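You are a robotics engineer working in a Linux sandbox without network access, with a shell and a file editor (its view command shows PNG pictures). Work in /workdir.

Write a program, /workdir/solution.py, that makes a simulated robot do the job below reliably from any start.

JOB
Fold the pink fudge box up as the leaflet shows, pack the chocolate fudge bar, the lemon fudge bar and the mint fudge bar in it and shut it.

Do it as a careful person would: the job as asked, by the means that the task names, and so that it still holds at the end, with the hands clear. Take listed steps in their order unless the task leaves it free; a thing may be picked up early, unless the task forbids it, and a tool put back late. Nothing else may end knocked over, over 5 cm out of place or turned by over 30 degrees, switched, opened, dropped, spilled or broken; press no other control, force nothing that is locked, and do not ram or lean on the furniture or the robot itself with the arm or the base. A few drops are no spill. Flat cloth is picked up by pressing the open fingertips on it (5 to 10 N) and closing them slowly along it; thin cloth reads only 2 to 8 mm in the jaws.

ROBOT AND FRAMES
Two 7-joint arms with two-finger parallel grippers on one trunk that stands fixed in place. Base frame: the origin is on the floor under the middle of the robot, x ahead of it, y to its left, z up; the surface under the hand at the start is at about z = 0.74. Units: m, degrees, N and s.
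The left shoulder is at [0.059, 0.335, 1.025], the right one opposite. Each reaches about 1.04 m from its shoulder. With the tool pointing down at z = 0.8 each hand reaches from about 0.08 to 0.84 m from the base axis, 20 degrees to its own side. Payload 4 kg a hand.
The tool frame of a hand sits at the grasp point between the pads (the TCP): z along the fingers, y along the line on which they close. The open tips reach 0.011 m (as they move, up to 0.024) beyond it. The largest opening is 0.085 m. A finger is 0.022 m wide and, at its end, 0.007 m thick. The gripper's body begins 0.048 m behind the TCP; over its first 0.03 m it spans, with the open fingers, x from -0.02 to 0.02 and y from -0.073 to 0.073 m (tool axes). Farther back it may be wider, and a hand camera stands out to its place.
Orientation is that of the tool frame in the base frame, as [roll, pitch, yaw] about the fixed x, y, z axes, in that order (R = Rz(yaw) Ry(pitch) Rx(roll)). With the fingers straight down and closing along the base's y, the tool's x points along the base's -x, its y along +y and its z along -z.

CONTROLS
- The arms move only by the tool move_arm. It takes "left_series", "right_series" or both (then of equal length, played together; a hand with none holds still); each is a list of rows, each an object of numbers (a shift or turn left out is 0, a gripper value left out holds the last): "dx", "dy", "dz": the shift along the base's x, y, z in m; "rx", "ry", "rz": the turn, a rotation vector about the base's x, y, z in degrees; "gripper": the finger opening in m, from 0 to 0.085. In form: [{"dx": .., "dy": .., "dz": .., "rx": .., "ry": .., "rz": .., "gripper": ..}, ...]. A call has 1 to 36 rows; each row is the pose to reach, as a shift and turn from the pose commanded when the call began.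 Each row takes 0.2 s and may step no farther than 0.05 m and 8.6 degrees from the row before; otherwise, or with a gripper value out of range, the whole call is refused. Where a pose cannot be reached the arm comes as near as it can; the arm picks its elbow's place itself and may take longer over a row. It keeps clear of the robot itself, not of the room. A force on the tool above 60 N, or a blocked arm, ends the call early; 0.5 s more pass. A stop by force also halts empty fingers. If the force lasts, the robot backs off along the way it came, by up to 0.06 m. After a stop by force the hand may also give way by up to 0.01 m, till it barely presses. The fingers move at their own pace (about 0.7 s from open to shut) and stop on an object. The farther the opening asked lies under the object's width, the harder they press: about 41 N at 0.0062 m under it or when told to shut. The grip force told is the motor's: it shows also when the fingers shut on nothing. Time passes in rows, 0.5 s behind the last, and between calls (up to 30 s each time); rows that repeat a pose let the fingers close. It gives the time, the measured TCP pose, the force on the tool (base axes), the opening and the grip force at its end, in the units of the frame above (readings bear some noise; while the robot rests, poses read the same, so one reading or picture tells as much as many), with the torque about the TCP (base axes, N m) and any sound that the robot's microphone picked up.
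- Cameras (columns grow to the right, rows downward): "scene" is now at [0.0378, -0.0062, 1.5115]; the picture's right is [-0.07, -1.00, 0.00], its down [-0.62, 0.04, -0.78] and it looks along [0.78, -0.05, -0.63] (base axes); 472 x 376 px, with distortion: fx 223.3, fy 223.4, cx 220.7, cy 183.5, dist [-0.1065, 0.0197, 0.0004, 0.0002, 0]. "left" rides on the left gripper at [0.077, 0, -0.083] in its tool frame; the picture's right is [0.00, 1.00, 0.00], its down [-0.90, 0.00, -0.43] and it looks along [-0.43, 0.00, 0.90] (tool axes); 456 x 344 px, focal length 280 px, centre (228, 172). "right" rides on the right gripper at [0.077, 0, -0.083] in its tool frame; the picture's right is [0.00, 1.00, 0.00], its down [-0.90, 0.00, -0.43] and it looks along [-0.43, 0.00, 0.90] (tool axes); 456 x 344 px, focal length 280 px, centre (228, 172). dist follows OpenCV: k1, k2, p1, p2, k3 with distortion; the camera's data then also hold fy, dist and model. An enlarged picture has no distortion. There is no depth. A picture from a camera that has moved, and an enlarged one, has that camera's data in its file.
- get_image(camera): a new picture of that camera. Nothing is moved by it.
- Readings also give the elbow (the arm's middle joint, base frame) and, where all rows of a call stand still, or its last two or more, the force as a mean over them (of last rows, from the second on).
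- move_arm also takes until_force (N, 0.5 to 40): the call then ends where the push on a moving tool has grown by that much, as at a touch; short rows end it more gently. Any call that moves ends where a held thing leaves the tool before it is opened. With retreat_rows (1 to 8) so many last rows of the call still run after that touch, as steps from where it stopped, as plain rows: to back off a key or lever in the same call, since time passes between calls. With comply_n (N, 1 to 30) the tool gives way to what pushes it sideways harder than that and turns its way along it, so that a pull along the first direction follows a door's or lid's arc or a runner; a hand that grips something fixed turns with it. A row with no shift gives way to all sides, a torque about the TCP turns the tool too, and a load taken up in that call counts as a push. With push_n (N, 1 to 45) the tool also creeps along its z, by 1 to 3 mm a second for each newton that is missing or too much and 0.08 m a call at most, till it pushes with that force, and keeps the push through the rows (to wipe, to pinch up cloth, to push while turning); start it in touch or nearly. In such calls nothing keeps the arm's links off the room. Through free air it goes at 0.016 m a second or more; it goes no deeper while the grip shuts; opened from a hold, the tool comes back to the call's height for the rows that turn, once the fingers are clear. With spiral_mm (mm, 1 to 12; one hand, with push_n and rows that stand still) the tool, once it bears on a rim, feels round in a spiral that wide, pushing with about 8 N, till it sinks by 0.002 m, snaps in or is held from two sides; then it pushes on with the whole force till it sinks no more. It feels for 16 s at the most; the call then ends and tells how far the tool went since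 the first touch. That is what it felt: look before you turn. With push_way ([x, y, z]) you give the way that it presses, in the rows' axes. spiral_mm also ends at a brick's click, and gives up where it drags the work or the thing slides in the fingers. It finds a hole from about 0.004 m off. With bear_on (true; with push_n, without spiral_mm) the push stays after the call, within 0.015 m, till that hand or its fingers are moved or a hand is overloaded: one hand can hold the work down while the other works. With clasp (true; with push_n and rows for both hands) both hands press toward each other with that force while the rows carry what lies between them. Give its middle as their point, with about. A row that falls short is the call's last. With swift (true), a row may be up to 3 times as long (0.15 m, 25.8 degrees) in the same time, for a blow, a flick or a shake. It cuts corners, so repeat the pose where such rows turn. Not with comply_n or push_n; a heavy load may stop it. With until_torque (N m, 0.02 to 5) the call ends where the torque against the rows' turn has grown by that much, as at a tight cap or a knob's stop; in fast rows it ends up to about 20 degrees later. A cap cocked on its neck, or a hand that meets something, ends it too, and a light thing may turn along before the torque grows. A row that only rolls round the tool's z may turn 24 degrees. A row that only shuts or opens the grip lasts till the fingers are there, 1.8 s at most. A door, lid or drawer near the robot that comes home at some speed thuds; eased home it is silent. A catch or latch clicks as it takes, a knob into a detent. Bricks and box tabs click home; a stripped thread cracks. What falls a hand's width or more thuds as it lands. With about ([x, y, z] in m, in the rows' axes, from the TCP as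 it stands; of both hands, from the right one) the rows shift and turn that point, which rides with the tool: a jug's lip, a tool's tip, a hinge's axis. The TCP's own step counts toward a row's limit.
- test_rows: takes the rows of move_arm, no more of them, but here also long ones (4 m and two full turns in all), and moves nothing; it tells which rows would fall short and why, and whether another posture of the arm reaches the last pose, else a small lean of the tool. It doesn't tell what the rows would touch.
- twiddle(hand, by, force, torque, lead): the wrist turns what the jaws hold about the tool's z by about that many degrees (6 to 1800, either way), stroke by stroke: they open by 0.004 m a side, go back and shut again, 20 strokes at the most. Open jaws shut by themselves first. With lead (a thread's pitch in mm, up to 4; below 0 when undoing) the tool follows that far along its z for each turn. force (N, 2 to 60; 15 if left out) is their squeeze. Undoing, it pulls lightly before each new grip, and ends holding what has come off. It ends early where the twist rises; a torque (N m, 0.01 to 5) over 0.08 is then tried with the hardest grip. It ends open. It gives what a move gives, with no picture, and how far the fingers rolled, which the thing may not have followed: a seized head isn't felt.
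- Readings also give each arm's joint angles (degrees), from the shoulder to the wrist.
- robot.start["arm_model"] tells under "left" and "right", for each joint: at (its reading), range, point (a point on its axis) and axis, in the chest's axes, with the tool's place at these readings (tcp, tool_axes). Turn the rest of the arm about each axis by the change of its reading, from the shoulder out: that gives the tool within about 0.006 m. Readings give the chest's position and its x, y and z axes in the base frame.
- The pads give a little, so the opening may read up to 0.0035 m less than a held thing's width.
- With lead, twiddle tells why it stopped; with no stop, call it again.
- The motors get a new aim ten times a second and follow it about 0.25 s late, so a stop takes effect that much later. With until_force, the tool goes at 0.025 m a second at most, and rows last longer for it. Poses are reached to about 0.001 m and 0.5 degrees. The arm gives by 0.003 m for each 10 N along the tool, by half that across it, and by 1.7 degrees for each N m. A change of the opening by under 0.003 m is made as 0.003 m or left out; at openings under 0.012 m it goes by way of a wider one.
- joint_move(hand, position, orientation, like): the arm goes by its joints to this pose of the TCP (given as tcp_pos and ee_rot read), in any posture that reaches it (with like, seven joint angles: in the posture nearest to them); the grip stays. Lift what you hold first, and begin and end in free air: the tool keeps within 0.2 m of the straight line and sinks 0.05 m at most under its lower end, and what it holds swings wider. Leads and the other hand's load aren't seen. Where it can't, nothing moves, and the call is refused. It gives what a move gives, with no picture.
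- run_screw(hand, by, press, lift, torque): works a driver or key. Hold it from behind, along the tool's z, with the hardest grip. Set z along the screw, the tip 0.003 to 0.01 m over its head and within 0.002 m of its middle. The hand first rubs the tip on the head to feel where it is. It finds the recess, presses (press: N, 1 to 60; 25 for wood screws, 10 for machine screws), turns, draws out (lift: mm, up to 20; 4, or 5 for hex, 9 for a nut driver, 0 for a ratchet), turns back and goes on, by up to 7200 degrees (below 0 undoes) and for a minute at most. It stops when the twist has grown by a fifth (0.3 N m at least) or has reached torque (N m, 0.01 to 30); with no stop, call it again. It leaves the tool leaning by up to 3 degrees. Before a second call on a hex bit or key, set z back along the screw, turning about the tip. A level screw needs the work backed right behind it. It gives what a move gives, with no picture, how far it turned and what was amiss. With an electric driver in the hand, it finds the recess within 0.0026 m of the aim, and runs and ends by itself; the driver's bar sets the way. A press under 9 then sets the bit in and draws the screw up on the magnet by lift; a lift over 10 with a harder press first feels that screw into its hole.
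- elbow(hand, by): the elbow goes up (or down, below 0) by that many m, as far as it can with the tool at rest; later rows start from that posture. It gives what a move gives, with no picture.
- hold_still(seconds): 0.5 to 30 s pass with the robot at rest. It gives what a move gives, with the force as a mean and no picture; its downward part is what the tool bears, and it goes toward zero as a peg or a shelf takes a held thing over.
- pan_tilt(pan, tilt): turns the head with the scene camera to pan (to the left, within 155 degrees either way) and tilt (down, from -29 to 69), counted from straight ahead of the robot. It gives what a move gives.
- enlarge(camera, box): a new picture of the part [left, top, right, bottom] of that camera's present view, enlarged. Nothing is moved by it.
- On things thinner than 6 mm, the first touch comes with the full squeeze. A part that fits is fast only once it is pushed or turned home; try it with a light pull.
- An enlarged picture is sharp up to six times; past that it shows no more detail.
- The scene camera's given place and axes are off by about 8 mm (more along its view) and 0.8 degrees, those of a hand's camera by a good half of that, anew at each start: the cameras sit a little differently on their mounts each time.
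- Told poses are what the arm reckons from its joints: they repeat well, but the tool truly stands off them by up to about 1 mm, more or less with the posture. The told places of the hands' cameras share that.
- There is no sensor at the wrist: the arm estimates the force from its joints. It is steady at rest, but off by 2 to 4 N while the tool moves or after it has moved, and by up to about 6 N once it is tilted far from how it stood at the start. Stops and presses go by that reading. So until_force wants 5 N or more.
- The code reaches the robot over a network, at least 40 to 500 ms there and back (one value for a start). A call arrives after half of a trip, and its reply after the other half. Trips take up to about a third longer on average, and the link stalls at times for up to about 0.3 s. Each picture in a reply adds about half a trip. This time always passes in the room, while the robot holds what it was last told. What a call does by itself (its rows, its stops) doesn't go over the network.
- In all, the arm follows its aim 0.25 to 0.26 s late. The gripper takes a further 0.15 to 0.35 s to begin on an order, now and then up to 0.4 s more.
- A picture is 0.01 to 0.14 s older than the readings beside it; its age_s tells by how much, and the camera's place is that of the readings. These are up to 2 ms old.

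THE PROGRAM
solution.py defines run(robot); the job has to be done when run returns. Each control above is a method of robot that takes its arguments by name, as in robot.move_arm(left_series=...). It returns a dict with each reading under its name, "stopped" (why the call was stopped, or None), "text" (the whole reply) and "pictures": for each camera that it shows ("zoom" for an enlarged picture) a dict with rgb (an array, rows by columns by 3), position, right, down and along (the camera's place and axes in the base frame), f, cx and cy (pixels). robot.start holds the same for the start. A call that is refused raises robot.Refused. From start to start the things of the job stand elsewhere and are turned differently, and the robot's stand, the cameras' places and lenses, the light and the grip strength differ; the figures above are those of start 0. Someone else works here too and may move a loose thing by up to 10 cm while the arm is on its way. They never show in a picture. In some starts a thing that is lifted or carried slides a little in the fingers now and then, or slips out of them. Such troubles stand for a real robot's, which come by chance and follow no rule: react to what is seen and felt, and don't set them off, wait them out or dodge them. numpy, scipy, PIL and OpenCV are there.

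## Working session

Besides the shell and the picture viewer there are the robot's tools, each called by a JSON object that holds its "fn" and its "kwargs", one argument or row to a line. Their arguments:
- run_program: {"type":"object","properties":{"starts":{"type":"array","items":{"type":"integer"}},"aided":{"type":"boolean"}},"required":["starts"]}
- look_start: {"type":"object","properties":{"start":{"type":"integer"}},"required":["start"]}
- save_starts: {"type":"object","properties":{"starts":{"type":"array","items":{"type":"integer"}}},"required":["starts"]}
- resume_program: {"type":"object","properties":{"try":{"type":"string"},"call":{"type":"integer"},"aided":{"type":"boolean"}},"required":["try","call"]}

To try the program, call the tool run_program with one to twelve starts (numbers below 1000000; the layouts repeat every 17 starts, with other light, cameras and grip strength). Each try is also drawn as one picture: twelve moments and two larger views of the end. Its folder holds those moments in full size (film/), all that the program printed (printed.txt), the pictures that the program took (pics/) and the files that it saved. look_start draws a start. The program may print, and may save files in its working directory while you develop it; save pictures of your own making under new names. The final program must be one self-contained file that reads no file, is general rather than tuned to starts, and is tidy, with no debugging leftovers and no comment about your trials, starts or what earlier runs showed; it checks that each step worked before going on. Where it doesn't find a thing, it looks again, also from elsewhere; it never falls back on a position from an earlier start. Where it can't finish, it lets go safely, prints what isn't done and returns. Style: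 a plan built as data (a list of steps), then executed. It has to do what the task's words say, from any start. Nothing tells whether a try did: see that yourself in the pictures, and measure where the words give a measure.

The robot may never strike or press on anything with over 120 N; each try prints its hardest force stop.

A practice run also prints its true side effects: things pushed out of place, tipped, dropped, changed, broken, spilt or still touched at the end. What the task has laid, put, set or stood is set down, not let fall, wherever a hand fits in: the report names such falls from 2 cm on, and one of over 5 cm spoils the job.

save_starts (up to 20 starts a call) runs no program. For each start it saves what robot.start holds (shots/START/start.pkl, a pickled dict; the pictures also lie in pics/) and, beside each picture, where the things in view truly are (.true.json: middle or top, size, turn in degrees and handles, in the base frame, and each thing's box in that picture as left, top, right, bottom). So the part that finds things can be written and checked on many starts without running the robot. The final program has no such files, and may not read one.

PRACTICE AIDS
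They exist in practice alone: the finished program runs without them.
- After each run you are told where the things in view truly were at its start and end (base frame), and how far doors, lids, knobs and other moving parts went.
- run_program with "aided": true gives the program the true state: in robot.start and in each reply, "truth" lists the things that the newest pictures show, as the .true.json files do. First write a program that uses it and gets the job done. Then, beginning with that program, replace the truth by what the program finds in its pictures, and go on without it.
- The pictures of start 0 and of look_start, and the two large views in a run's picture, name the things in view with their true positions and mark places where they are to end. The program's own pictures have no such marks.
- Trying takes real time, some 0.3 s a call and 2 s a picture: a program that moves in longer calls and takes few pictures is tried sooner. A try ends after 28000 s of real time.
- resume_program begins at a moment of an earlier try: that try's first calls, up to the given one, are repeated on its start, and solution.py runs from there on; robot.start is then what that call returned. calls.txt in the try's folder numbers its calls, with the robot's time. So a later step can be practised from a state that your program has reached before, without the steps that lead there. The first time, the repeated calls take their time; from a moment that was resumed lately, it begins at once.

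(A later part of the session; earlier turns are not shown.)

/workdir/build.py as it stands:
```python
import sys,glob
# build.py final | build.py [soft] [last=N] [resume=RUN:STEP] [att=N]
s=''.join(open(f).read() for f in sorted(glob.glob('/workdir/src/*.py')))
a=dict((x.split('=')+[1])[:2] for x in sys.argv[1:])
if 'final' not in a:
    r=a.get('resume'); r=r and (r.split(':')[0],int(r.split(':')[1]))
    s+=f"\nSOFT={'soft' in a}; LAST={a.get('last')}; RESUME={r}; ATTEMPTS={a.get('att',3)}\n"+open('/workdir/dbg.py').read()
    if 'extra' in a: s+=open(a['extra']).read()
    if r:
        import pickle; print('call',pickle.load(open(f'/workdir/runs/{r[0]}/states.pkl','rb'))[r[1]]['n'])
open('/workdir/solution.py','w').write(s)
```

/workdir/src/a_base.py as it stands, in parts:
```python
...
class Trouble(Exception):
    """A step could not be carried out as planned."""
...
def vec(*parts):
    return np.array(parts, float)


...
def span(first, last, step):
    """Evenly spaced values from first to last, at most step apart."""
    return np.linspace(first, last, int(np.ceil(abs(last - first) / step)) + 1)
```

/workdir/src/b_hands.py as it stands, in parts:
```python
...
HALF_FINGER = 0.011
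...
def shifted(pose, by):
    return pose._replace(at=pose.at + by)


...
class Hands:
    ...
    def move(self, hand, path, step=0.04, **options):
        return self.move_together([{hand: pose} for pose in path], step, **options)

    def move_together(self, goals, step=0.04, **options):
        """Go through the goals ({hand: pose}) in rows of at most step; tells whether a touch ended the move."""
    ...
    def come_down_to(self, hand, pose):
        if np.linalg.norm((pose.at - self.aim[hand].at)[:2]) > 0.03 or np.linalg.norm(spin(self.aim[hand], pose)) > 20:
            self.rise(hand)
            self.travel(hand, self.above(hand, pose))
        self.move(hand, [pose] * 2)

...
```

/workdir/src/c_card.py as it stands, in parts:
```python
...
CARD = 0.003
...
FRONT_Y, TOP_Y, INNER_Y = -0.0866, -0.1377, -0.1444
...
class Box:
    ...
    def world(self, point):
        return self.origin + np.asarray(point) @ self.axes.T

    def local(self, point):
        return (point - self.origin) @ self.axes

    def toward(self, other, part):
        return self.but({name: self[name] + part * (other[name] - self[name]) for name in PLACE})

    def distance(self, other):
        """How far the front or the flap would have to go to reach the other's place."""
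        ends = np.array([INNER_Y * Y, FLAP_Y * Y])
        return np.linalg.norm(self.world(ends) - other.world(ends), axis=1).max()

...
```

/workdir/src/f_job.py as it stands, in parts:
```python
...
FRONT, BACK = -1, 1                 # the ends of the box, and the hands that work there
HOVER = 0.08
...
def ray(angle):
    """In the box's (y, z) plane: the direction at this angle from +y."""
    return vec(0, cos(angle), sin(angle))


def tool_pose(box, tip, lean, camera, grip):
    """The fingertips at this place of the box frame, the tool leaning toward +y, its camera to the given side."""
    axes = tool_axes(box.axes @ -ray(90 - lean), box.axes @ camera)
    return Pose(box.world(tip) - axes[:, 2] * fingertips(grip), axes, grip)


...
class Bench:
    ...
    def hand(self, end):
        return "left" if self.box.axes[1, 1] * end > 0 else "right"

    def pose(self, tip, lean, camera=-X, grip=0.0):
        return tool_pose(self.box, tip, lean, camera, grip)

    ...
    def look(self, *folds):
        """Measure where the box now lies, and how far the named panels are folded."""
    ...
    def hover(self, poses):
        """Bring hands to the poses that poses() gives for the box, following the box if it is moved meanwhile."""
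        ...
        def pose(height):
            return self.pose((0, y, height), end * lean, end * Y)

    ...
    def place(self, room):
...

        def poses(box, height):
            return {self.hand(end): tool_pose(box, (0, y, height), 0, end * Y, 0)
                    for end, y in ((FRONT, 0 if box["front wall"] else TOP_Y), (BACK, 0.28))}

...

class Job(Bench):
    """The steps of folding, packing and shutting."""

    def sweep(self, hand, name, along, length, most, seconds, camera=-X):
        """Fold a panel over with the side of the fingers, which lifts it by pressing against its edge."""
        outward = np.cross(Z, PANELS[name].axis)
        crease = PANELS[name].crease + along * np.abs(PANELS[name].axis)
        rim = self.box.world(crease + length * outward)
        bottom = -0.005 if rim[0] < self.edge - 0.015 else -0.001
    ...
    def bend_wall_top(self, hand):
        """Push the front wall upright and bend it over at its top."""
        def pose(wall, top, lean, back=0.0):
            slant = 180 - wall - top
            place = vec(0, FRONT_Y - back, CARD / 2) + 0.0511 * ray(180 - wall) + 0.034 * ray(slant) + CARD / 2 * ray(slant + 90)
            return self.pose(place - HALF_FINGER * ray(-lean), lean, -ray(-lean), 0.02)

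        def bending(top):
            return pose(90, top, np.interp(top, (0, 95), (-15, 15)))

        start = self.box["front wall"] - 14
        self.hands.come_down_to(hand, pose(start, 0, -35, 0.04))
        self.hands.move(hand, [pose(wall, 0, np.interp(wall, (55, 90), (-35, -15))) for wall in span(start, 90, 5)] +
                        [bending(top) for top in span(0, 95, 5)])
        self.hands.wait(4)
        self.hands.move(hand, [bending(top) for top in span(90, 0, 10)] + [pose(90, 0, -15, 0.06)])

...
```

```bash
cd /workdir; cut -c1-150 runs/050_start7/dbg.txt | grep -E "l \[.*r \[|  P" | head -20; echo;  cut -c1-190 runs/050_start13/dbg.txt | sed -n '12,200p' | grep -vE "\[ *-?[0-9]+\. +-?[0-9]+\. +(14[0-9]|15[0-9]|25[0-9])\.\]"
```

```text
   [6] l [ 32.  -3. 216.] g0/26 F[-1. -1.  1.] err [21.3  5. ] 1.3  
   [8] l [ 11.  55. 217.] g0/26 F[-0. -0.  1.] err [21.3  5. ] 1.3  
   [10] l [-10. 110. 216.] g0/26 F[-0.  0. -0.] err [21.3  5. ] 1.3  
   [12] l [ 31. 385. 256.] g0/26 F[ 1. -0.  1.] err [21.3  5. ] 1.3  
  P [0.537, 0.164, 20.94] -> [0.493, 0.174, 0] edge 0.40000000000000013
   [18] l [ -0. 280. 146.] g0/26 F[-0. -0.  1.] err [-0.1  0.8] 0.1  
   [19] l [  0. 280.  80.] g0/26 F[ 0. -1.  1.] err [-0.1  0.8] 0.1  
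   [21] l [  0. 280.  14.] g0/26 F[-1. -1.  1.] r [   0. -137.   15.] g0/27 F[0. 0. 1.] err [-0.   0.8] 0.0  
   [22] l [-63. 286.   2.] g0/26 F[ 6.  1. 16.] r [  86. -103.    3.] g0/26 F[-6. -2.  8.] err [ 9.5 15.2] -14.0  
   [23] l [-62. 287.  80.] g0/26 F[ 1. -1. -1.] r [  88. -103.   80.] g0/27 F[-0.  1. -2.] err [10.7 14.6] -14.0  
   [28] l [ -0. 279.  80.] g0/26 F[ 0. -0.  1.] err [0.5 0.3] -0.1  
   [30] l [  0. 280.  15.] g0/26 F[-0. -1.  1.] r [   1. -137.   15.] g0/27 F[-1.  0.  1.] err [0.6 0.4] -0.1  
   [31] l [ -6. 282.   3.] g0/26 F[ 5. -1. 15.] r [  45. -132.    3.] g0/26 F[-6. -1. 10.] err [11.4  2.8] -4.1  
   [32] l [ -6. 282.  80.] g0/26 F[-0.  1.  0.] r [  47. -132.   80.] g0/27 F[ 0.  0. -1.] err [11.4  2.8] -4.1  
   [35] l [ -0. 280.  80.] g0/26 F[0. 0. 0.] err [0.1 0.5] -0.7  
   [37] l [ -0. 279.  15.] g0/26 F[-0. -1. -0.] r [   0. -137.   14.] g0/27 F[1. 0. 0.] err [0.  0.6] -0.7  
   [38] l [ -1. 280.   3.] g0/25 F[ 2. -1. 13.] r [  26. -136.    3.] g0/26 F[-5. -0.  9.] err [6. 1.] -1.7  
   [39] l [ -0. 280.  80.] g0/26 F[ 1. -0.  1.] r [  28. -137.   80.] g0/27 F[ 1.  1. -0.] err [7.  1.1] -1.7  
   [42] l [ -1. 279.  79.] g0/26 F[1. 1. 1.] err [0.4 0.9] -0.3  
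   [44] l [  0. 280.  15.] g0/26 F[0. 0. 1.] r [   1. -138.   15.] g0/27 F[ 1. -0.  0.] err [0.4 0.9] -0.3  

   [17] l [  -0. -138.   80.] g0/17 F[ 1. -2.  0.] err [-0.4 -1.7] 0.5  
   [19] r [  0. 280.  80.] g0/22 F[-2. -3.  2.] err [-0.4 -1.7] 0.5  
  L[20] sup 256 1.00  err [-0.3 -1.6] 0.5 
   [21] l [  -0. -138.   15.] g0/17 F[ 3. -0.  2.] r [ -0. 281.  15.] g0/23 F[-2. -0. -1.] err [-0.3 -1.6] 0.5  
   [22] l [  28. -168.    3.] g0/18 F[-3.  2. 10.] r [ 47. 249.   3.] g0/18 F[-6.  0. 11.] err [ 24.6 -26.8] -2.5  
   [23] l [  29. -169.   81.] g0/17 F[ 2. -0.  2.] r [ 49. 248.  80.] g0/23 F[-2. -2.  4.] err [ 26.6 -27.8] -2.5  
  L[24] sup 248 1.00  err [ 0.1 -2. ] -0.2 
   [25] l [  -0. -138.   80.] g0/16 F[1. 2. 1.] err [ 0.1 -2. ] -0.2  
   [26] r [  0. 280.  80.] g0/22 F[-1.  0. -0.] err [ 0.1 -2. ] -0.2  
  L[27] sup 253 1.00  err [ 0.  -1.9] -0.2 
   [28] l [  -0. -138.   15.] g0/17 F[ 5. -2.  2.] r [  0. 281.  15.] g0/22 F[-2. -1. -0.] err [ 0.  -1.9] -0.2  
   [29] l [   8. -143.    3.] g0/19 F[-2.  2. 11.] r [ 10. 275.   2.] g0/18 F[-4.  1.  9.] err [ 7.  -5.9] -0.2  
   [30] l [   9. -143.   80.] g0/16 F[ 2. -1.  1.] r [ 11. 274.  80.] g0/22 F[-1. -3.  0.] err [ 8.  -6.9] -0.2  
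  L[31] sup 251 1.00  err [-0.2 -1.7] 0.0 
S2 [31] t=57 fold the far side up
   [37] r [ -0.  20. 100.] g0/23 F[-4. -1. -1.] err [-0.2 -1.7] 0.0  
  L[38] sup 242 1.00  err [-0.5 -1.7] 0.0 
   [39] r [-0. 20.  9.] g0/18 F[-1. -2.  4.] err [-0.5 -1.7] 0.0  
   [40] r [-1. 19.  9.] g0/18 F[ 9.  5. 32.] err [-1.5 -2.7] 0.0  
  L[41] sup 240 1.00  err [-0.5 -2. ] -0.0 
   [43] l [-129.  -28.   79.] g20/0 F[ 2. -0.  3.] err [-0.5 -2. ] -0.0  
   [44] l [-144.  -20.    0.] g20/0 F[ 1. -1.  6.] err [-0.5 -2. ] -0.0  
   [45] l [-143.  -22.    1.] g20/0 F[-13.   0.   4.] err [ 0.5 -3. ] 1.0  
   [46] l [-60. -19.  28.] g20/0 F[-1. -1. 14.] err [ 2.5 -4. ] 2.0 fbe=-9 fs=140 ffe=-9 
   [47] l [-59. -19.  26.] g20/0 F[-1. -1. 13.] err [ 2.5 -4. ] 2.0 fbe=-17 fs=142 ffe=-17 
   [48] l [-138.  -20.   80.] g20/0 F[ 1. -0.  0.] err [ 2.5 -4. ] 2.0 fbe=-5 fs=84 ffe=-5 
  L[51] sup 241 1.00 far side 85/84 err [ 0.3 -1.3] 0.3 fbe=-5 fs=84 ffe=-5
S3 [51] t=111 fold the near side up
   [53] l [152. -20.  80.] g20/0 F[2. 0. 0.] err [ 0.3 -1.3] 0.3 fbe=-5 fs=84 ffe=-5 
   [54] l [144. -21.  -5.] g20/0 F[3. 0. 1.] err [ 0.2 -2.3] 0.3 fbe=-5 fs=84 ffe=-5 
   [55] l [140. -21.  -4.] g20/0 F[12. -2.  1.] err [-3.7 -1.2] -0.7 fbe=-5 fs=84 ffe=-5 
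   [56] l [136. -21.  -4.] g20/0 F[14. -3.  2.] err [-6.7 -1.1] -0.7 fbe=-5 fs=84 ffe=-5 
   [57] l [ 52. -19.  26.] g20/0 F[ 8. -0. 13.] err [-11.7  -1. ] -1.7 nbe=-12 ns=141 fbe=-5 nfe=-12 fs=84 ffe=-5 
   [58] l [ 50. -19.  25.] g20/0 F[ 6. -0. 10.] err [-11.7  -1. ] -1.7 nbe=-24 ns=145 fbe=-5 nfe=-24 fs=84 ffe=-5 
   [59] l [138. -20.  80.] g20/0 F[ 1. -1.  2.] err [-11.7  -1. ] -1.7 nbe=-10 ns=86 fbe=-5 nfe=-10 fs=84 ffe=-5 
  L[62] sup 319 0.76 near side 85/86 err [-0.4 -2. ] -0.1 nbe=-10 ns=86 fbe=-5 nfe=-10 fs=84 ffe=-5
S4 [62] t=145 turn the near front ear in
   [63] r [10. 22. 11.] g0/23 F[-3. -1.  0.] err [7.6 1. ] -0.1 nbe=-10 ns=85 fbe=-5 nfe=-10 fs=84 ffe=-5 
   [64] r [10. 23. 61.] g0/22 F[-2. -1. -1.] err [7.6 1. ] -0.1 nbe=-10 ns=85 fbe=-5 nfe=-10 fs=84 ffe=-5 
   [68] r [  1.  20. 100.] g0/23 F[-3. -1.  1.] err [7.6 1. ] -0.1 nbe=-10 ns=85 fbe=-5 nfe=-10 fs=84 ffe=-5 
  L[69] sup 338 0.81  err [-0.5 -1.8] -0.2 nbe=-10 ns=85 fbe=-5 nfe=-10 fs=84 ffe=-5
   [70] r [ 0. 21.  7.] g0/18 F[-1. -1. -0.] err [-0.5 -1.8] -0.2 nbe=-10 ns=85 fbe=-5 nfe=-10 fs=84 ffe=-5 
   [71] r [-2. 19.  7.] g0/17 F[ 7.  6. 32.] err [-1.5 -2.8] -0.2 nbe=-10 ns=85 fbe=-5 nfe=-10 fs=84 ffe=-5 
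  L[72] sup 326 0.80  err [-0.2 -1.7] -0.2 nbe=-10 ns=85 fbe=-5 nfe=-10 fs=84 ffe=-5
   [74] l [ 128. -125.   79.] g0/23 F[ 1. -0.  1.] err [-1.2 -2.7] -0.2 nbe=-10 ns=85 fbe=-5 nfe=-10 fs=84 ffe=-5 
   [75] l [ 49. -54.  17.] g0/23 F[ 1. -1.  1.] err [-1.2 -2.7] -0.2 nbe=-10 ns=83 fbe=-5 nfe=150 fs=84 ffe=-5 
   [76] l [ 48. -54.  18.] g0/23 F[ 1. -1.  1.] err [-1.2 -2.7] -0.2 nbe=-10 ns=83 fbe=-5 nfe=150 fs=84 ffe=-5 
   [77] l [  46. -109.   80.] g0/23 F[3. 1. 1.] err [-2.2 -2.7] -0.2 nbe=-10 ns=82 fbe=-5 nfe=88 fs=84 ffe=-5 
  L[80] sup 322 0.80 near front ear 90/88 err [-0.9 -1.4] -0.5 nbe=-10 ns=82 fbe=-5 nfe=88 fs=84 ffe=-5
S5 [80] t=190 turn the far front ear in
   [82] l [-129. -125.   80.] g0/23 F[0. 0. 2.] err [-0.9 -2.4] -0.5 nbe=-10 ns=82 fbe=-5 nfe=88 fs=84 ffe=-5 
   [83] l [-50. -53.  18.] g0/23 F[ 3. -1.  1.] err [-0.9 -2.4] 0.5 nbe=-10 ns=82 fbe=-5 nfe=88 fs=82 ffe=149 
   [84] l [-50. -54.  18.] g0/23 F[ 3. -1.  1.] err [-0.9 -2.4] 0.5 nbe=-10 ns=82 fbe=-5 nfe=88 fs=81 ffe=149 
   [85] l [ -47. -110.   80.] g0/23 F[ 0. -0.  0.] err [-0.9 -2.4] 0.5 nbe=-10 ns=82 fbe=-5 nfe=88 fs=81 ffe=88 
  L[88] sup 332 0.77 far front ear 89/88 err [ 0.2 -2.1] 0.6 nbe=-10 ns=82 fbe=-5 nfe=88 fs=81 ffe=88
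S6 [88] t=214 turn the near back ear in
   [89] r [ 4. 23. 13.] g0/22 F[-1. -1.  1.] err [ 2.2 -0.1] 0.6 nbe=-10 ns=82 fbe=-5 nfe=88 fs=81 ffe=88 
   [90] r [ 4. 23. 62.] g0/22 F[-2. -1. -0.] err [ 2.2 -0.1] 0.6 nbe=-10 ns=82 fbe=-5 nfe=88 fs=81 ffe=88 
   [94] l [  0. -21. 100.] g0/22 F[ 2. -1.  0.] err [ 2.2 -0.1] 0.6 nbe=-10 ns=82 fbe=-5 nfe=88 fs=81 ffe=88 
  L[95] sup 343 0.79  err [-0.3 -2. ] 0.5 nbe=-10 ns=82 fbe=-5 nfe=88 fs=81 ffe=88
   [96] l [  0. -21.   8.] g0/22 F[ 1. -0.  3.] err [-0.3 -2. ] 0.5 nbe=-10 ns=82 fbe=-5 nfe=88 fs=81 ffe=88 
   [97] l [ -0. -20.   7.] g0/18 F[12. -6. 33.] err [-0.3 -2. ] 0.5 nbe=-10 ns=82 fbe=-5 nfe=88 fs=81 ffe=88 
  L[98] sup 309 0.77  err [-0.  -2.1] 0.5 nbe=-10 ns=82 fbe=-5 nfe=88 fs=81 ffe=88
   [100] r [128. 125.  80.] g0/23 F[-1. -2. -0.] err [-1.  -2.1] 0.5 nbe=-10 ns=82 fbe=-5 nfe=88 fs=81 ffe=88 
   [101] r [49. 53. 19.] g0/23 F[-1. -2.  0.] err [-1.  -2.1] 0.5 nbe=149 ns=82 fbe=-5 nfe=88 fs=81 ffe=88 
   [102] r [49. 53. 19.] g0/23 F[-1. -2.  0.] err [-1.  -1.1] 0.5 nbe=149 ns=82 fbe=-5 nfe=88 fs=81 ffe=88 
   [103] r [ 47. 109.  80.] g0/22 F[-3. -0. -1.] err [-2.  -1.1] 0.5 nbe=87 ns=82 fbe=-5 nfe=88 fs=81 ffe=88 
  L[106] sup 301 0.79 near back ear 90/87 err [-0.4 -1.7] 0.4 nbe=87 ns=82 fbe=-5 nfe=88 fs=81 ffe=88
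S7 [106] t=263 turn the far back ear in
   [108] r [-128.  125.   80.] g0/23 F[-1. -1.  1.] err [-0.4 -1.7] 0.4 nbe=87 ns=82 fbe=-5 nfe=88 fs=81 ffe=88 
   [109] r [-49.  52.  18.] g0/22 F[-2. -2. -0.] err [-0.4 -1.7] 0.4 nbe=87 ns=82 fbe=146 nfe=88 fs=80 ffe=88 
   [110] r [-49.  53.  18.] g0/23 F[-2. -1. -0.] err [-0.4 -1.7] 0.4 nbe=87 ns=82 fbe=146 nfe=88 fs=79 ffe=88 
   [111] r [-46. 108.  80.] g0/22 F[-1. -1. -1.] err [-1.4 -1.7] 0.4 nbe=87 ns=82 fbe=86 nfe=88 fs=79 ffe=88 
  L[114] sup 301 0.79 far back ear 90/86 err [-0.6 -2. ] 0.4 nbe=87 ns=82 fbe=86 nfe=88 fs=79 ffe=88
S8 [114] t=289 fold the front wall up
   [115] l [  3. -22.  19.] g0/22 F[3. 0. 0.] err [ 0.4 -2. ] 0.4 nbe=87 ns=82 fbe=86 nfe=88 fs=79 ffe=88 
   [116] l [  3. -22.  68.] g0/23 F[ 3. -2.  0.] err [ 0.4 -2. ] 0.4 nbe=87 ns=82 fbe=86 nfe=88 fs=79 ffe=88 
   [120] l [ 82. -25.  91.] g40/0 F[0. 1. 1.] err [ 0.4 -2. ] 0.4 nbe=87 ns=82 fbe=86 nfe=88 fs=79 ffe=88 
  L[121] sup 290 0.79  err [-0.8 -1.3] 0.3 nbe=87 ns=82 fbe=86 nfe=88 fs=79 ffe=88
   [122] l [ 82. -25.  62.] g40/0 F[3. 0. 0.] err [-0.8 -1.3] 0.3 nbe=87 ns=82 fbe=86 nfe=88 fs=79 ffe=88 
   [123] l [ 82. -25.  22.] g40/0 F[2. 2. 3.] err [-0.8 -1.3] 0.3 nbe=87 ns=82 fbe=86 nfe=88 fs=79 ffe=88 
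   [124] l [ 82. -25.  20.] g3/22 F[2. 1. 2.] err [ 0.2 -2.3] 0.3 nbe=87 ns=90 fbe=86 nfe=88 fs=79 ffe=88 
   [125] l [ 82. -89.  70.] g3/23 F[2. 1. 3.] err [  0.4 -62.3] -0.7 nbe=87 bw=-2 ns=89 fbe=86 nfe=88 fs=79 fw=72 ffe=86 
   [126] l [ 82. -89.  68.] g3/23 F[ 2. -1.  3.] err [  0.4 -62.3] -0.7 nbe=87 bw=-2 ns=88 fbe=86 nfe=88 fs=79 fw=73 ffe=86 
   [127] l [ 83. -24. 112.] g40/0 F[1. 0. 2.] err [ 0.2 -2.3] 0.3 nbe=87 ns=86 fbe=86 nfe=87 fs=79 fw=39 ffe=86 
  L[130] sup 356 0.84 front wall 39/39 err [ 1.  -1.9] 0.6 nbe=87 ns=86 fbe=86 nfe=87 fs=79 fw=39 ffe=86
S9 [130] t=330 roll the inner wall over and lock it
   [132] r [  0.  21. 100.] g0/23 F[-1. -0. -0.] err [ 1.  -1.9] 0.6 nbe=87 ns=86 fbe=86 nfe=87 fs=79 fw=39 ffe=86 
  L[133] sup 334 0.84  err [ 1.  -2.1] 0.6 nbe=87 ns=86 fbe=86 nfe=87 fs=79 fw=39 ffe=86
   [134] r [-1. 21.  8.] g0/22 F[-1. -2.  1.] err [ 1.  -2.1] 0.6 nbe=87 ns=86 fbe=86 nfe=87 fs=79 fw=39 ffe=86 
   [135] r [-3. 20.  7.] g0/18 F[ 7.  5. 31.] err [-1.  -3.1] 0.6 nbe=87 ns=86 fbe=86 nfe=87 fs=79 fw=39 ffe=86 
  L[136] sup 322 0.83  err [ 0.6 -1.8] 0.6 nbe=87 ns=86 fbe=86 nfe=87 fs=79 fw=39 ffe=86
   [138] l [   1. -213.   30.] g20/0 F[ 1. -1.  1.] err [-0.4 -2.8] 0.6 nbe=87 ns=86 fbe=86 nfe=87 fs=79 fw=39 ffe=86 
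   [139] l [ -1. -65.  60.] g20/1 F[ 2. -2. 11.] err [-0.4 -2.8] 0.6 nbe=87 ns=85 fbe=86 nfe=107 fs=80 fw=91 wt=31 iw=62 ffe=96 
   [140] l [ -1. -63.  57.] g20/0 F[1. 0. 7.] err [-0.4 -2.8] 0.6 nbe=87 ns=85 fbe=86 nfe=102 fs=82 fw=91 wt=36 iw=62 ffe=96 
   [141] l [   1. -159.   84.] g20/0 F[2. 1. 2.] err [-0.4 -2.8] 0.6 nbe=87 ns=85 fbe=86 nfe=88 fs=82 fw=52 wt=18 iw=34 ffe=88 
   [142] l [  -0. -140.   92.] g49/0 F[ 3. -1.  2.] err [-1.4 -3.8] 0.6 nbe=87 ns=85 fbe=86 nfe=88 fs=82 fw=52 wt=18 iw=34 ffe=88 
   [143] l [   0. -116.   58.] g49/1 F[ 2. -2.  2.] err [-1.4 -3.8] 0.6 nbe=87 ns=85 fbe=86 nfe=88 fs=82 fw=68 wt=20 iw=37 ffe=88 
   [144] l [  1. -71.  37.] g41/3 F[ 2. -3.  6.] err [-1.4 -3.8] 0.6 nbe=87 ns=85 fbe=86 nfe=94 fs=83 fw=91 wt=30 iw=92 ffe=93 
   [145] l [ -2. -76.  20.] g30/6 F[ 2. -4. 14.] err [-1.4 -3.8] 0.6 nbe=87 ns=86 fbe=86 nfe=91 fs=86 fw=90 wt=39 iw=109 ffe=91 
   [146] l [ -2. -79.  18.] g26/6 F[ 0. -4.  7.] err [-1.4 -3.8] 0.6 nbe=87 ns=86 fbe=86 nfe=90 fs=86 fw=90 wt=41 iw=114 ffe=90 
   [147] l [ -2. -81.  18.] g21/4 F[-0. -1.  3.] err [-1.4 -3.8] 0.6 nbe=87 ns=87 fbe=86 nfe=90 fs=87 fw=90 wt=40 iw=121 ffe=90 stopped in row 3 (left hand): the held thing left the tool; th
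   [148] l [ -1. -81.  18.] g21/4 F[-2. -4.  1.] err [-1.4 -3.8] 0.6 nbe=87 ns=87 fbe=86 nfe=90 fs=87 fw=90 wt=40 iw=121 ffe=90 
   [149] l [  0. -82.  21.] g18/6 F[-0. -3. -1.] err [-1.4 -3.8] 0.6 nbe=87 ns=87 fbe=86 nfe=90 fs=87 fw=90 wt=40 iw=123 ffe=90 
   [150] l [  1. -84.  22.] g14/10 F[ 1. -3. -5.] err [-1.4 -3.8] 0.6 nbe=87 ns=87 fbe=86 nfe=90 fs=87 fw=90 wt=46 iw=123 ffe=90 
   [151] l [  1. -86.  24.] g11/11 F[ 1. -4. -6.] err [-1.4 -3.8] 0.6 nbe=87 ns=88 fbe=86 nfe=90 fs=88 fw=90 wt=54 iw=122 ffe=90 
   [152] l [  0. -86.  26.] g9/22 F[ -0.  -5. -10.] err [-1.4 -3.8] 0.6 nbe=87 ns=88 fbe=86 nfe=90 fs=88 fw=91 wt=57 iw=122 ffe=90 
   [153] l [  0. -84. 104.] g40/0 F[2. 0. 0.] err [-1.4 -3.8] 0.6 nbe=87 ns=86 fbe=86 nfe=88 fs=85 fw=52 wt=31 iw=73 ffe=88 
   [154] l [ -1. -82.  60.] g0/22 F[-0. -1.  2.] err [-2.4 -3.7] 0.6 nbe=87 ns=86 fbe=86 nfe=88 fs=85 fw=52 wt=34 iw=81 ffe=88 
   [155] l [ -1. -80.  54.] g0/18 F[ 8. -2. 30.] err [-2.4 -3.7] 0.6 nbe=87 ns=90 fbe=86 nfe=91 fs=90 fw=53 wt=33 iw=89 ffe=92 
   [156] l [ -1. -78.  53.] g0/18 F[ 7.  0. 29.] err [-2.4 -3.7] 0.6 nbe=87 ns=90 fbe=86 nfe=102 fs=90 fw=56 wt=33 iw=89 ffe=103 
   [157] l [ -0. -82. 100.] g0/22 F[ 0. -2. -1.] err [-2.4 -3.7] 0.6 nbe=87 ns=86 fbe=86 nfe=88 fs=85 fw=52 wt=31 iw=73 ffe=88 
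  L[160] sup 315 0.67 front wall 47/52 err [-0.6 -1.5] 0.2 nbe=87 ns=86 fbe=86 nfe=88 fs=85 fw=52 wt=31 iw=73 ffe=88
!! Could not roll the inner wall over and lock it: the front wall stands at 52 degrees only.
   [161] r [ 3. 24. 11.] g0/23 F[-2. -1. -1.] err [3.5 0.4] 0.2 nbe=87 ns=86 fbe=86 nfe=88 fs=85 fw=52 wt=31 iw=72 ffe=88 
   [162] r [ 3. 24. 61.] g0/22 F[-2. -0. -3.] err [3.5 0.4] 0.2 nbe=87 ns=86 fbe=86 nfe=88 fs=85 fw=52 wt=31 iw=72 ffe=88 
!! GAVE UP at 9 roll the inner wall over and lock it
!! t=431 err [3.5 0.4] 0.2 nbe=87 ns=86 fbe=86 nfe=88 fs=85 fw=52 wt=31 iw=72 ffe=88
```

```bash
cd /workdir; grep -n "def " dev.py; sed -n '/def raise_front/,/def shift/p' dev.py | head -120; cut -c1-200 runs/036*/printed.txt | head -70
```

```text
4:    def __init__(b,robot):
6:    def locate(b):
11:    def W(b,x,y,z): return b.c+b.B@A([x,y,z])
12:    def P(b,tip,z,x,g=0): return tipose(b.W(*tip),b.B@A(z),b.B@A(x),g)
13:    def st(b,tag,h=None,names=None):
19:    def snap(b,name,at=(0,0,0.02),half=50): zoom(b,b.W(*at),name,half)
20:    def hold(b,h,x,y,lean,depth=0.014):
29:    def unhold(b):
31:    def park(b,h,y):
33:    def side(b,s,y=0.02):
43:    def ear(b,h,sx,sy,amax=152):
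45:        def peg(a):
53:    def tip(b,h): return b.B.T@(b.pos(h)+b.rot(h)[:,2]*reach(b.last[h+"_grip_width"])-b.c)
54:    def front1(b,amax=75):
56:        def P(a,g,up=0):
64:    def raise_front(b,th0=35):
66:        def R(u,v,t):
69:        def arc(th,ps,t,back=0):
78:    def vee(b,a,al,g):
82:    def front2(b):
84:        def w(ps,du=0,dv=0):
96:    def sweep(b,h,o,d,L,amax,xx,hold=6):
110:    def raise_lid(b,amax=65):
112:        def P(a,g,up=0):
120:    def shift(b,dx,dy):
122:        def P(z,g,x=0,y=0):
127:    def pitch_back(b,amax=75):
129:        def P(a,g,up=0):
137:    def lidpose(b,bw,la,t,back=0,a=0.135,dy=0,lead=False):
141:    def pack(b,name,y):
153:        def P(c,yaw,g,up=0):
164:    def backstop(b):
168:    def shut(b):
180:    def flappose(b,la,ps,t,back=0,d=0.022,dy=0):
185:    def shut2(b):
192:    def tuck(b):
    def raise_front(b,th0=35):
        h=b.F
        def R(u,v,t):
            z=A([0,sd(t),-cd(t)]); x=A([0,cd(t),sd(t)])
            return b.P(A([0,-0.0866+u,0.0015+v])-0.011*x,z,-x,0.02)
        def arc(th,ps,t,back=0):
            q=0.0511*A([-cd(th),sd(th)])+0.034*A([-cd(th+ps),sd(th+ps)])+0.0015*A([-sd(th+ps),-cd(th+ps)])
            return R(q[0]-back,q[1],t)
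        p,Q,g=arc(th0-10,0,35,0.04); turn(b,**{h:(p+[0,0,0.1],Q,g)})
        b.mv(h,[arc(th0-10,0,35,0.04),arc(th0-10,0,35)]); b.st('under',h)
        b.mv(h,[arc(t,0,np.interp(t,[55,90],[35,15])) for t in range(th0-5,91,5)]); b.st('90',h)
        b.mv(h,[arc(90,t,np.interp(t,[0,95],[15,-15])) for t in range(0,46,5)]); b.st('45',h)
        b.mv(h,[arc(90,t,np.interp(t,[0,95],[15,-15])) for t in range(45,96,5)]); b.call('hold_still',seconds=4); b.st('95',h); b.snap('e',(0,-0.1,0.02))
        b.mv(h,[arc(90,t,np.interp(t,[0,95],[15,-15])) for t in range(90,-1,-10)]+[arc(90,0,15,0.06)]); b.st('rel',h)
    def vee(b,a,al,g):
        """a = (u,v) inner tip corner of the outer finger relative to front hinge"""
        e=A([cd(al),sd(al)]); m=A(a)+e*g/2
        return b.P((0,-0.0866+m[0],0.0015+m[1]),[0,sd(al),-cd(al)],[1,0,0],g)
    def front2(b):
        h=b.F; r=0.034
        def w(ps,du=0,dv=0):
            p2=min(ps,90)
            q=A([0.0067*sd(p2),0.0511+0.0067*cd(p2)])+np.interp(ps,[70,170],[0.031,0.04])*A([sd(ps),cd(ps)])+0.0015*A([-cd(ps),sd(ps)])
            a=A([-0.0015,min(r,q[1])]); d=q-a
            return b.vee(a+[du,dv],np.degrees(np.arctan2(d[1],d[0])),np.linalg.norm(d))
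        turn(b,**{h:w(65,-0.07,0.04)})
        b.mv(h,[w(65,-0.07,0.005),w(65,-0.045,0.005)]); b.st('near',h); b.snap('g0',(0,-0.1,0.02))
        b.mv(h,[w(65,-0.02,0.005),w(65)],step=0.004); b.st('up',h); b.snap('g1',(0,-0.1,0.02))
        for T in (65,90,115,140,160):
            r_=b.mv(h,[w(ps) for ps in np.arange(T+2.5,min(T+26,181),2.5)]); b.st('ps%d'%(T+25),h); print(extra(r_).replace('stops so far',''),end='')
        r=b.mv(h,[(None,None,0)]*3); print(extra(r)); b.st('pinch',h); b.snap('g2',(0,-0.1,0.02))
        b.mv(h,[(None,None,0.04)]*3); b.mv(h,(b.p[h]+[0,0,0.1],)); b.st('rel',h); b.snap('h',(0,-0.1,0.02))
    def sweep(b,h,o,d,L,amax,xx,hold=6):
        g=0.02; z0=-0.0015; o=A(o); d=A(d)
        R=lambda u,z: b.P((*(o+d*(u+0.011)),z),[0,0,-1],xx,g)
        turn(b,**{h:R(L+0.008,0.1)})
        b.mv(h,[R(L+0.008,0.02),R(L+0.008,z0),R(L+0.008,z0)])
        u=L-0.009
        for i in range(3):
            b.mv(h,[R(u,z0)]*2,step=0.004); b.st('edge',h); e=(b.tip(h)[:2]-o)@d-0.011
            if e-u>0.007: break
            u-=(0.009-(e-u))*1.5
        c=e-L; r=u-c
        arc=lambda a: R(c+r*cd(a),z0+r*sd(a))
        b.mv(h,[arc(a) for a in np.linspace(0,amax,27)]); b.call('hold_still',seconds=hold); b.st('top',h)
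        b.mv(h,[arc(a) for a in np.linspace(amax,amax*0.45,7)]+[R(0.05,0.04),R(0.05,0.1)]); b.st('rel',h)
    def raise_lid(b,amax=65):
        h=b.K; lean=35; b.locate()
        def P(a,g,up=0):
            M=Rx(a); o=A([0,0.0866,0.0015])
            z=M@A([0,-sd(lean),-cd(lean)]); t=o+M@(A([0.079,0.235,0.02])-o)+[0,0,up]
            p,R,_=b.P(t,z,M@A([0,-1,0]),0); return p,R,g
        turn(b,**{h:P(0,0.04,0.09)})
        b.mv(h,[P(0,0.04),P(0,0.04),P(0,0),P(0,0)]); b.st('grip',h)
        b.mv(h,[P(a,0) for a in range(0,amax+1,5)]); b.call('hold_still',seconds=6); b.st('top',h)
        b.mv(h,[P(a,0) for a in range(amax,24,-5)]+[P(25,0),P(25,0.04),P(25,0.04),P(25,0.04,0.1)]); b.st('rel',h)
    def shift(b,dx,dy):
[3] under tip [   0.2 -173.1   29.2] g 19.9 F [-1.7 -1.7 -1. ] box [-1. -1.  1.] 172.0 0 fw=38 rs=87 ls=81
[4] 90 tip [ -0.2 -98.7  83.7] g 19.9 F [-2.  -3.3 -0.1] box [-1. -1.  1.] 172.0 0 iw=2 wt=3 fw=88 rs=87 ls=81
[5] 45 tip [ -1.1 -76.   79.1] g 19.9 F [ 0.  -6.6  2.7] box [-1. -1.  1.] 172.0 0 iw=12 wt=31 fw=91 rs=87 ls=81
[7] 95 tip [ -1.3 -63.6  57.7] g 19.9 F [-0.  -4.2  4.6] box [-2. -1.  1.] 172.0 0 iw=18 wt=74 fw=91 ls=87 rs=87
[9] rel tip [  -0.4 -159.    83.4] g 19.9 F [-2.  -0.9 -0.4] box [-2. -1.  1.] 172.0 0 iw=7 wt=41 ls=87 rs=87 fw=52
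[11] near tip [  -1.3 -115.8   58.6] g 48.8 F [-2.1 -1.7  0.6] box [-2. -1.  1.] 172.0 0 wt=46 iw=7 fw=66 ls=87 rs=87
[13] up tip [ -1.3 -70.9  53. ] g 49.1 F [-0.9 -3.1  1.1] box [-2. -1.  1.] 172.0 0 wt=56 iw=10 fw=90 ls=87 rs=87
[15] ps90 tip [ -1.2 -68.3  46.9] g 46.4 F [-1.5 -1.8  3.9] box [-2. -1.  1.] 172.0 0 wt=73 iw=14 fw=91 ls=88 rs=88
[16] ps115 tip [ -1.1 -68.6  39.1] g 41.0 F [-1.1 -4.   3.9] box [-2. -1.  1.] 172.0 0 wt=93 iw=18 fw=91 ls=90 rs=90
  STOP stopped in row 10 (left hand): the held thing left the tool; the comma
[18] ps140 tip [ -1.3 -73.4  27.5] g 33.9 F [-1.3 -1.1  1.7] box [-2. -1.  1.] 172.0 0 wt=97 iw=38 fw=89 ls=90 rs=90
[19] ps165 tip [ -0.8 -79.1  19.1] g 21.8 F [-1.1  2.1  6.8] box [-3. -1.  1.] 172.0 0 wt=97 iw=62 fw=89 ls=90 rs=90
[20] ps185 tip [ -1.  -80.3  19.4] g 19.5 F [ 1.1  3.3 10.6] box [-3. -1.  1.] 172.0 0 wt=88 iw=75 fw=89 ls=90 rs=90

[21] pinch tip [ -1.  -80.5  19.4] g 19.1 F [ 1.   3.4 10.4] box [-3. -1.  1.] 172.0 0 wt=87 iw=77 fw=89 ls=90 rs=90
[24] rel tip [ -0.7 -86.  115.4] g 40.6 F [-0.9 -1.4  0.1] box [-3. -1.  1.] 172.0 0 iw=43 ls=87 rs=87 wt=56 fw=52
resync [-0.0016 -0.0004 -0.0208]
[27] end  box [-1. -0.  1.] 172.0 0 iw=43 wt=56 fw=52 rs=87 ls=87
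```

```bash
cd /workdir
python3 - <<'E'
s=open('src/f_job.py').read()
a=s.index("        def poses(box, height):\n            return {self.hand(end): tool_pose(box, (0, y, height), 0, end * Y, 0)")
b=s.index("class Job(Bench)")
s=s[:a]+'''        spots = {end: y * Y for end, y in ((FRONT, 0 if self.box["front wall"] else TOP_Y), (BACK, 0.28))}

        def poses(box, heights):
            return {self.hand(end): tool_pose(box, spot + height * Z, 0, end * Y, 0)
                    for (end, spot), height in zip(spots.items(), np.broadcast_to(heights, 2))}

        def there():
            return self.box.distance(goal) < 0.015 and np.abs(self.box.local(goal.world([0 * Y, 0.25 * Y]))[:, 0]).max() < 0.006

        for _ in range(5):
            if there():
                return
            self.hover(lambda: poses(self.box, HOVER))
            ways = np.array([goal.world(spot) - self.box.world(spot) for spot in spots.values()])
            far = np.linalg.norm(ways, axis=1).max()
            pressed = (0.003 * ways[:, 0] - 0.007 * np.linalg.norm(ways, axis=1)) / far    # harder where it has to pull far
            path = [self.box.toward(goal, part) for part in span(0, 1 + 0.004 / far, 0.012 / far)]
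            self.hands.move_together([poses(self.box, 0.015)] * 2)
            self.hands.move_together([poses(box, pressed) for box in path[:1] + path + path[-1:]], step=0.015)
            self.hands.move_together([poses(goal, 0.015), poses(goal, HOVER)], step=0.02)
            self.box = goal
            self.look()
        raise Trouble("the box does not follow the hands")


'''+s[b:]
s=s.replace('''        def pose(wall, top, lean, back=0.0):
            slant = 180 - wall - top
            place = vec(0, FRONT_Y - back, CARD / 2) + 0.0511 * ray(180 - wall) + 0.034 * ray(slant) + CARD / 2 * ray(slant + 90)
            return self.pose(place - HALF_FINGER * ray(-lean), lean, -ray(-lean), 0.02)

        def bending(top):
            return pose(90, top, np.interp(top, (0, 95), (-15, 15)))
''','''        def pose(wall, top, lean, off=0.0):
            slant = 180 - wall - top
            place = vec(0, FRONT_Y, CARD / 2) + 0.0511 * ray(180 - wall) + 0.018 * ray(slant) + (CARD / 2 + off) * ray(slant + 90)
            return self.pose(place - HALF_FINGER * ray(-lean), lean, -ray(-lean), 0.02)

        def bending(top):
            return pose(90, top, np.interp(top, (0, 95), (-15, 15)), -0.005 * min(top / 20, 1))
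''')
s=s.replace("self.hands.come_down_to(hand, pose(start, 0, -35, 0.04))","self.hands.come_down_to(hand, shifted(pose(start, 0, -35), self.box.axes @ vec(0, -0.06, 0)))")
s=s.replace("[pose(90, 0, -15, 0.06)])","[pose(90, 0, -15, 0.06)])")
open('src/f_job.py','w').write(s)
E
python3 build.py soft att=1 resume=050_start13:9
```

```text
call 130
```

```bash
cd /workdir; python3 - <<'E'
s=open('src/f_job.py').read()
s=s.replace('''            slant = 180 - wall - top
            place = vec(0, FRONT_Y, CARD / 2) + 0.0511 * ray(180 - wall) + 0.018 * ray(slant)''','''            slant, lever = 180 - wall - top, np.interp(wall, (60, 90), (0.034, 0.018))
            place = vec(0, FRONT_Y, CARD / 2) + 0.0511 * ray(180 - wall) + lever * ray(slant)''')
s=s.replace("self.box.axes @ vec(0, -0.06, 0)))","self.box.axes @ vec(0, -0.04, 0)))")
s=s.replace('''        self.hands.move(hand, [pose(wall, 0, np.interp(wall, (55, 90), (-35, -15))) for wall in span(start, 90, 5)] +
                        [bending(top) for top in span(0, 95, 5)])
''','''        self.hands.move(hand, [pose(wall, 0, np.interp(wall, (55, 90), (-35, -15))) for wall in span(start, 90, 5)])
        self.hands.move(hand, [bending(top) for top in span(0, 95, 5)])
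''')
open('src/f_job.py','w').write(s)
E
python3 build.py soft att=1 resume=050_start13:9
cat > show.sh <<'E'
#!/bin/bash
# show.sh RUNPREFIX [fromstep] [tostep]
d=$(ls -d /workdir/runs/$1* | tail -1)
awk -v a=${2:-0} -v b=${3:-99} '/^S[0-9]+ /{k=substr($1,2)+0} k>=a&&k<=b' $d/dbg.txt | grep -vE "^   \[[0-9]+\] . \[ *-?[0-9]+\. +-?[0-9]+\. +(14[0-9]|15[0-9]|2[0-9][0-9])\.\] g[0-9/]+ F[^!]*[0-9=] *$" | sed -E 's/ (nbe|fbe|nfe|ffe|ns|fs)=(8[4-9]|9[0-2])\b//g; s/\. +/ /g; s/\[ +/[/g; s/\.\]/]/g; s/ +/ /g; s/; the commanded pose.*//' | cut -c1-${W:-170}
E
chmod +x show.sh
```

```text
call 130
```

{"fn": "resume_program", "kwargs": {
  "try": "runs/050_start13",
  "call": 130,
  "aided": true
}}

```text
start 13: the program ran to its end; ended at 875 s after 233 calls; force stops 0; side effects: none; picture: runs/051_start13/film.png
truly, at the start (base frame, m): pink fudge box middle [0.631, 0.049, 0.741], turned -177.0 degrees; chocolate fudge bar middle [0.851, 0.257, 0.753], turned -70.0 degrees; pink fudge box inside top [0.631, 0.047, 0.743], turned -177.0 degrees; lemon fudge bar middle [0.852, 0.029, 0.753], turned 103.0 degrees; mint fudge bar middle [0.85, -0.125, 0.753], turned -90.0 degrees; pink fudge box right lid wing middle [0.545, -0.178, 0.741], turned to 0.0 degrees (shut 90.0, open 0.0); pink fudge box right back ear middle [0.529, -0.068, 0.741], turned to 0.0 degrees (shut 90.0, open 0.0); pink fudge box inner wall middle [0.623, 0.218, 0.741], turned to -0.0 degrees (shut 90.0, open 0.0); pink fudge box lid middle [0.641, -0.17, 0.741], turned to 0.0 degrees (shut 90.0, open 0.0); pink fudge box wall top middle [0.625, 0.19, 0.741], turned to -0.0 degrees (shut 90.0, open 0.0); pink fudge box lid flap middle [0.646, -0.272, 0.741], turned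 to 0.0 degrees (shut 90.0, open 0.0); pink fudge box right front ear middle [0.519, 0.156, 0.741], turned to -0.0 degrees (shut 90.0, open 0.0); pink fudge box front wall middle [0.626, 0.161, 0.741], turned to -0.0 degrees (shut 90.0, open 0.0); cake pillar middle [0.58, -0.395, 0.767], turned -90.0 degrees; pink fudge box back wall middle [0.636, -0.063, 0.741], turned to -0.0 degrees (shut 90.0, open 0.0); cake pillar middle [0.648, -0.395, 0.767], turned -90.0 degrees
truly, at the end (base frame, m): pink fudge box middle [0.594, 0.059, 0.741], turned 174.0 degrees; chocolate fudge bar middle [0.599, 0.108, 0.756], turned -8.0 degrees; pink fudge box inside top [0.594, 0.057, 0.743], turned 174.0 degrees; lemon fudge bar middle [0.594, 0.066, 0.756], turned 173.0 degrees; mint fudge bar middle [0.593, 0.014, 0.756], turned 174.0 degrees; cake pillar middle [0.58, -0.457, 0.767], turned -90.0 degrees; small cake tier middle [0.59, -0.535, 0.764], turned -90.0 degrees; cake pillar middle [0.58, -0.395, 0.767], turned -90.0 degrees; cake pillar middle [0.648, -0.457, 0.767], turned -90.0 degrees; cake pillar middle [0.648, -0.395, 0.767], turned -90.0 degrees; letter o tile middle [0.728, 0.493, 0.753], turned -81.0 degrees; letter r tile middle [0.728, 0.55, 0.753], turned -86.0 degrees
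truly, parts that move: pink fudge box right lid wing turns from 90 (shut) to 0 (open) degrees: 0 at the start, 0 to 158.6 on the way, 90 at the end; pink fudge box right back ear turns from 90 (shut) to 0 (open) degrees: 0 at the start, -23.7 to 148.6 on the way, 89.5 at the end; pink fudge box inner wall turns from 90 (shut) to 0 (open) degrees: -0 at the start, -0 to 107.1 on the way, 85.6 at the end; pink fudge box lid turns from 90 (shut) to 0 (open) degrees: 0 at the start, -3.4 to 93.4 on the way, 93.4 at the end; pink fudge box wall top turns from 90 (shut) to 0 (open) degrees: -0 at the start, -0.2 to 98.1 on the way, 93.6 at the end; pink fudge box lid flap turns from 90 (shut) to 0 (open) degrees: 0 at the start, 0 to 110.6 on the way, 86.4 at the end; pink fudge box right front ear turns from 90 (shut) to 0 (open) degrees: -0 at the start, -23.8 to 150.5 on the way, 89.6 at the end; pink fudge box front wall turns from 90 (shut) to 0 (open) degrees: -0 at the start, -0 to 92.8 on the way, 89.5 at the end
[363] finished
[363] t=875 err [ 0.7 -1.7] -0.0 nw=90 nbe=90 lid=93 flap=86 bw=88 fwg=94 ns=90 fbe=89 nfe=90 fs=90 fw=90 wt=94 iw=86 ffe=90 ch[  0. -49.  16.]/-2/0 le[ 1. -7. 16.]/-1/0 mi[-4. 45. 16.]/0/0
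```

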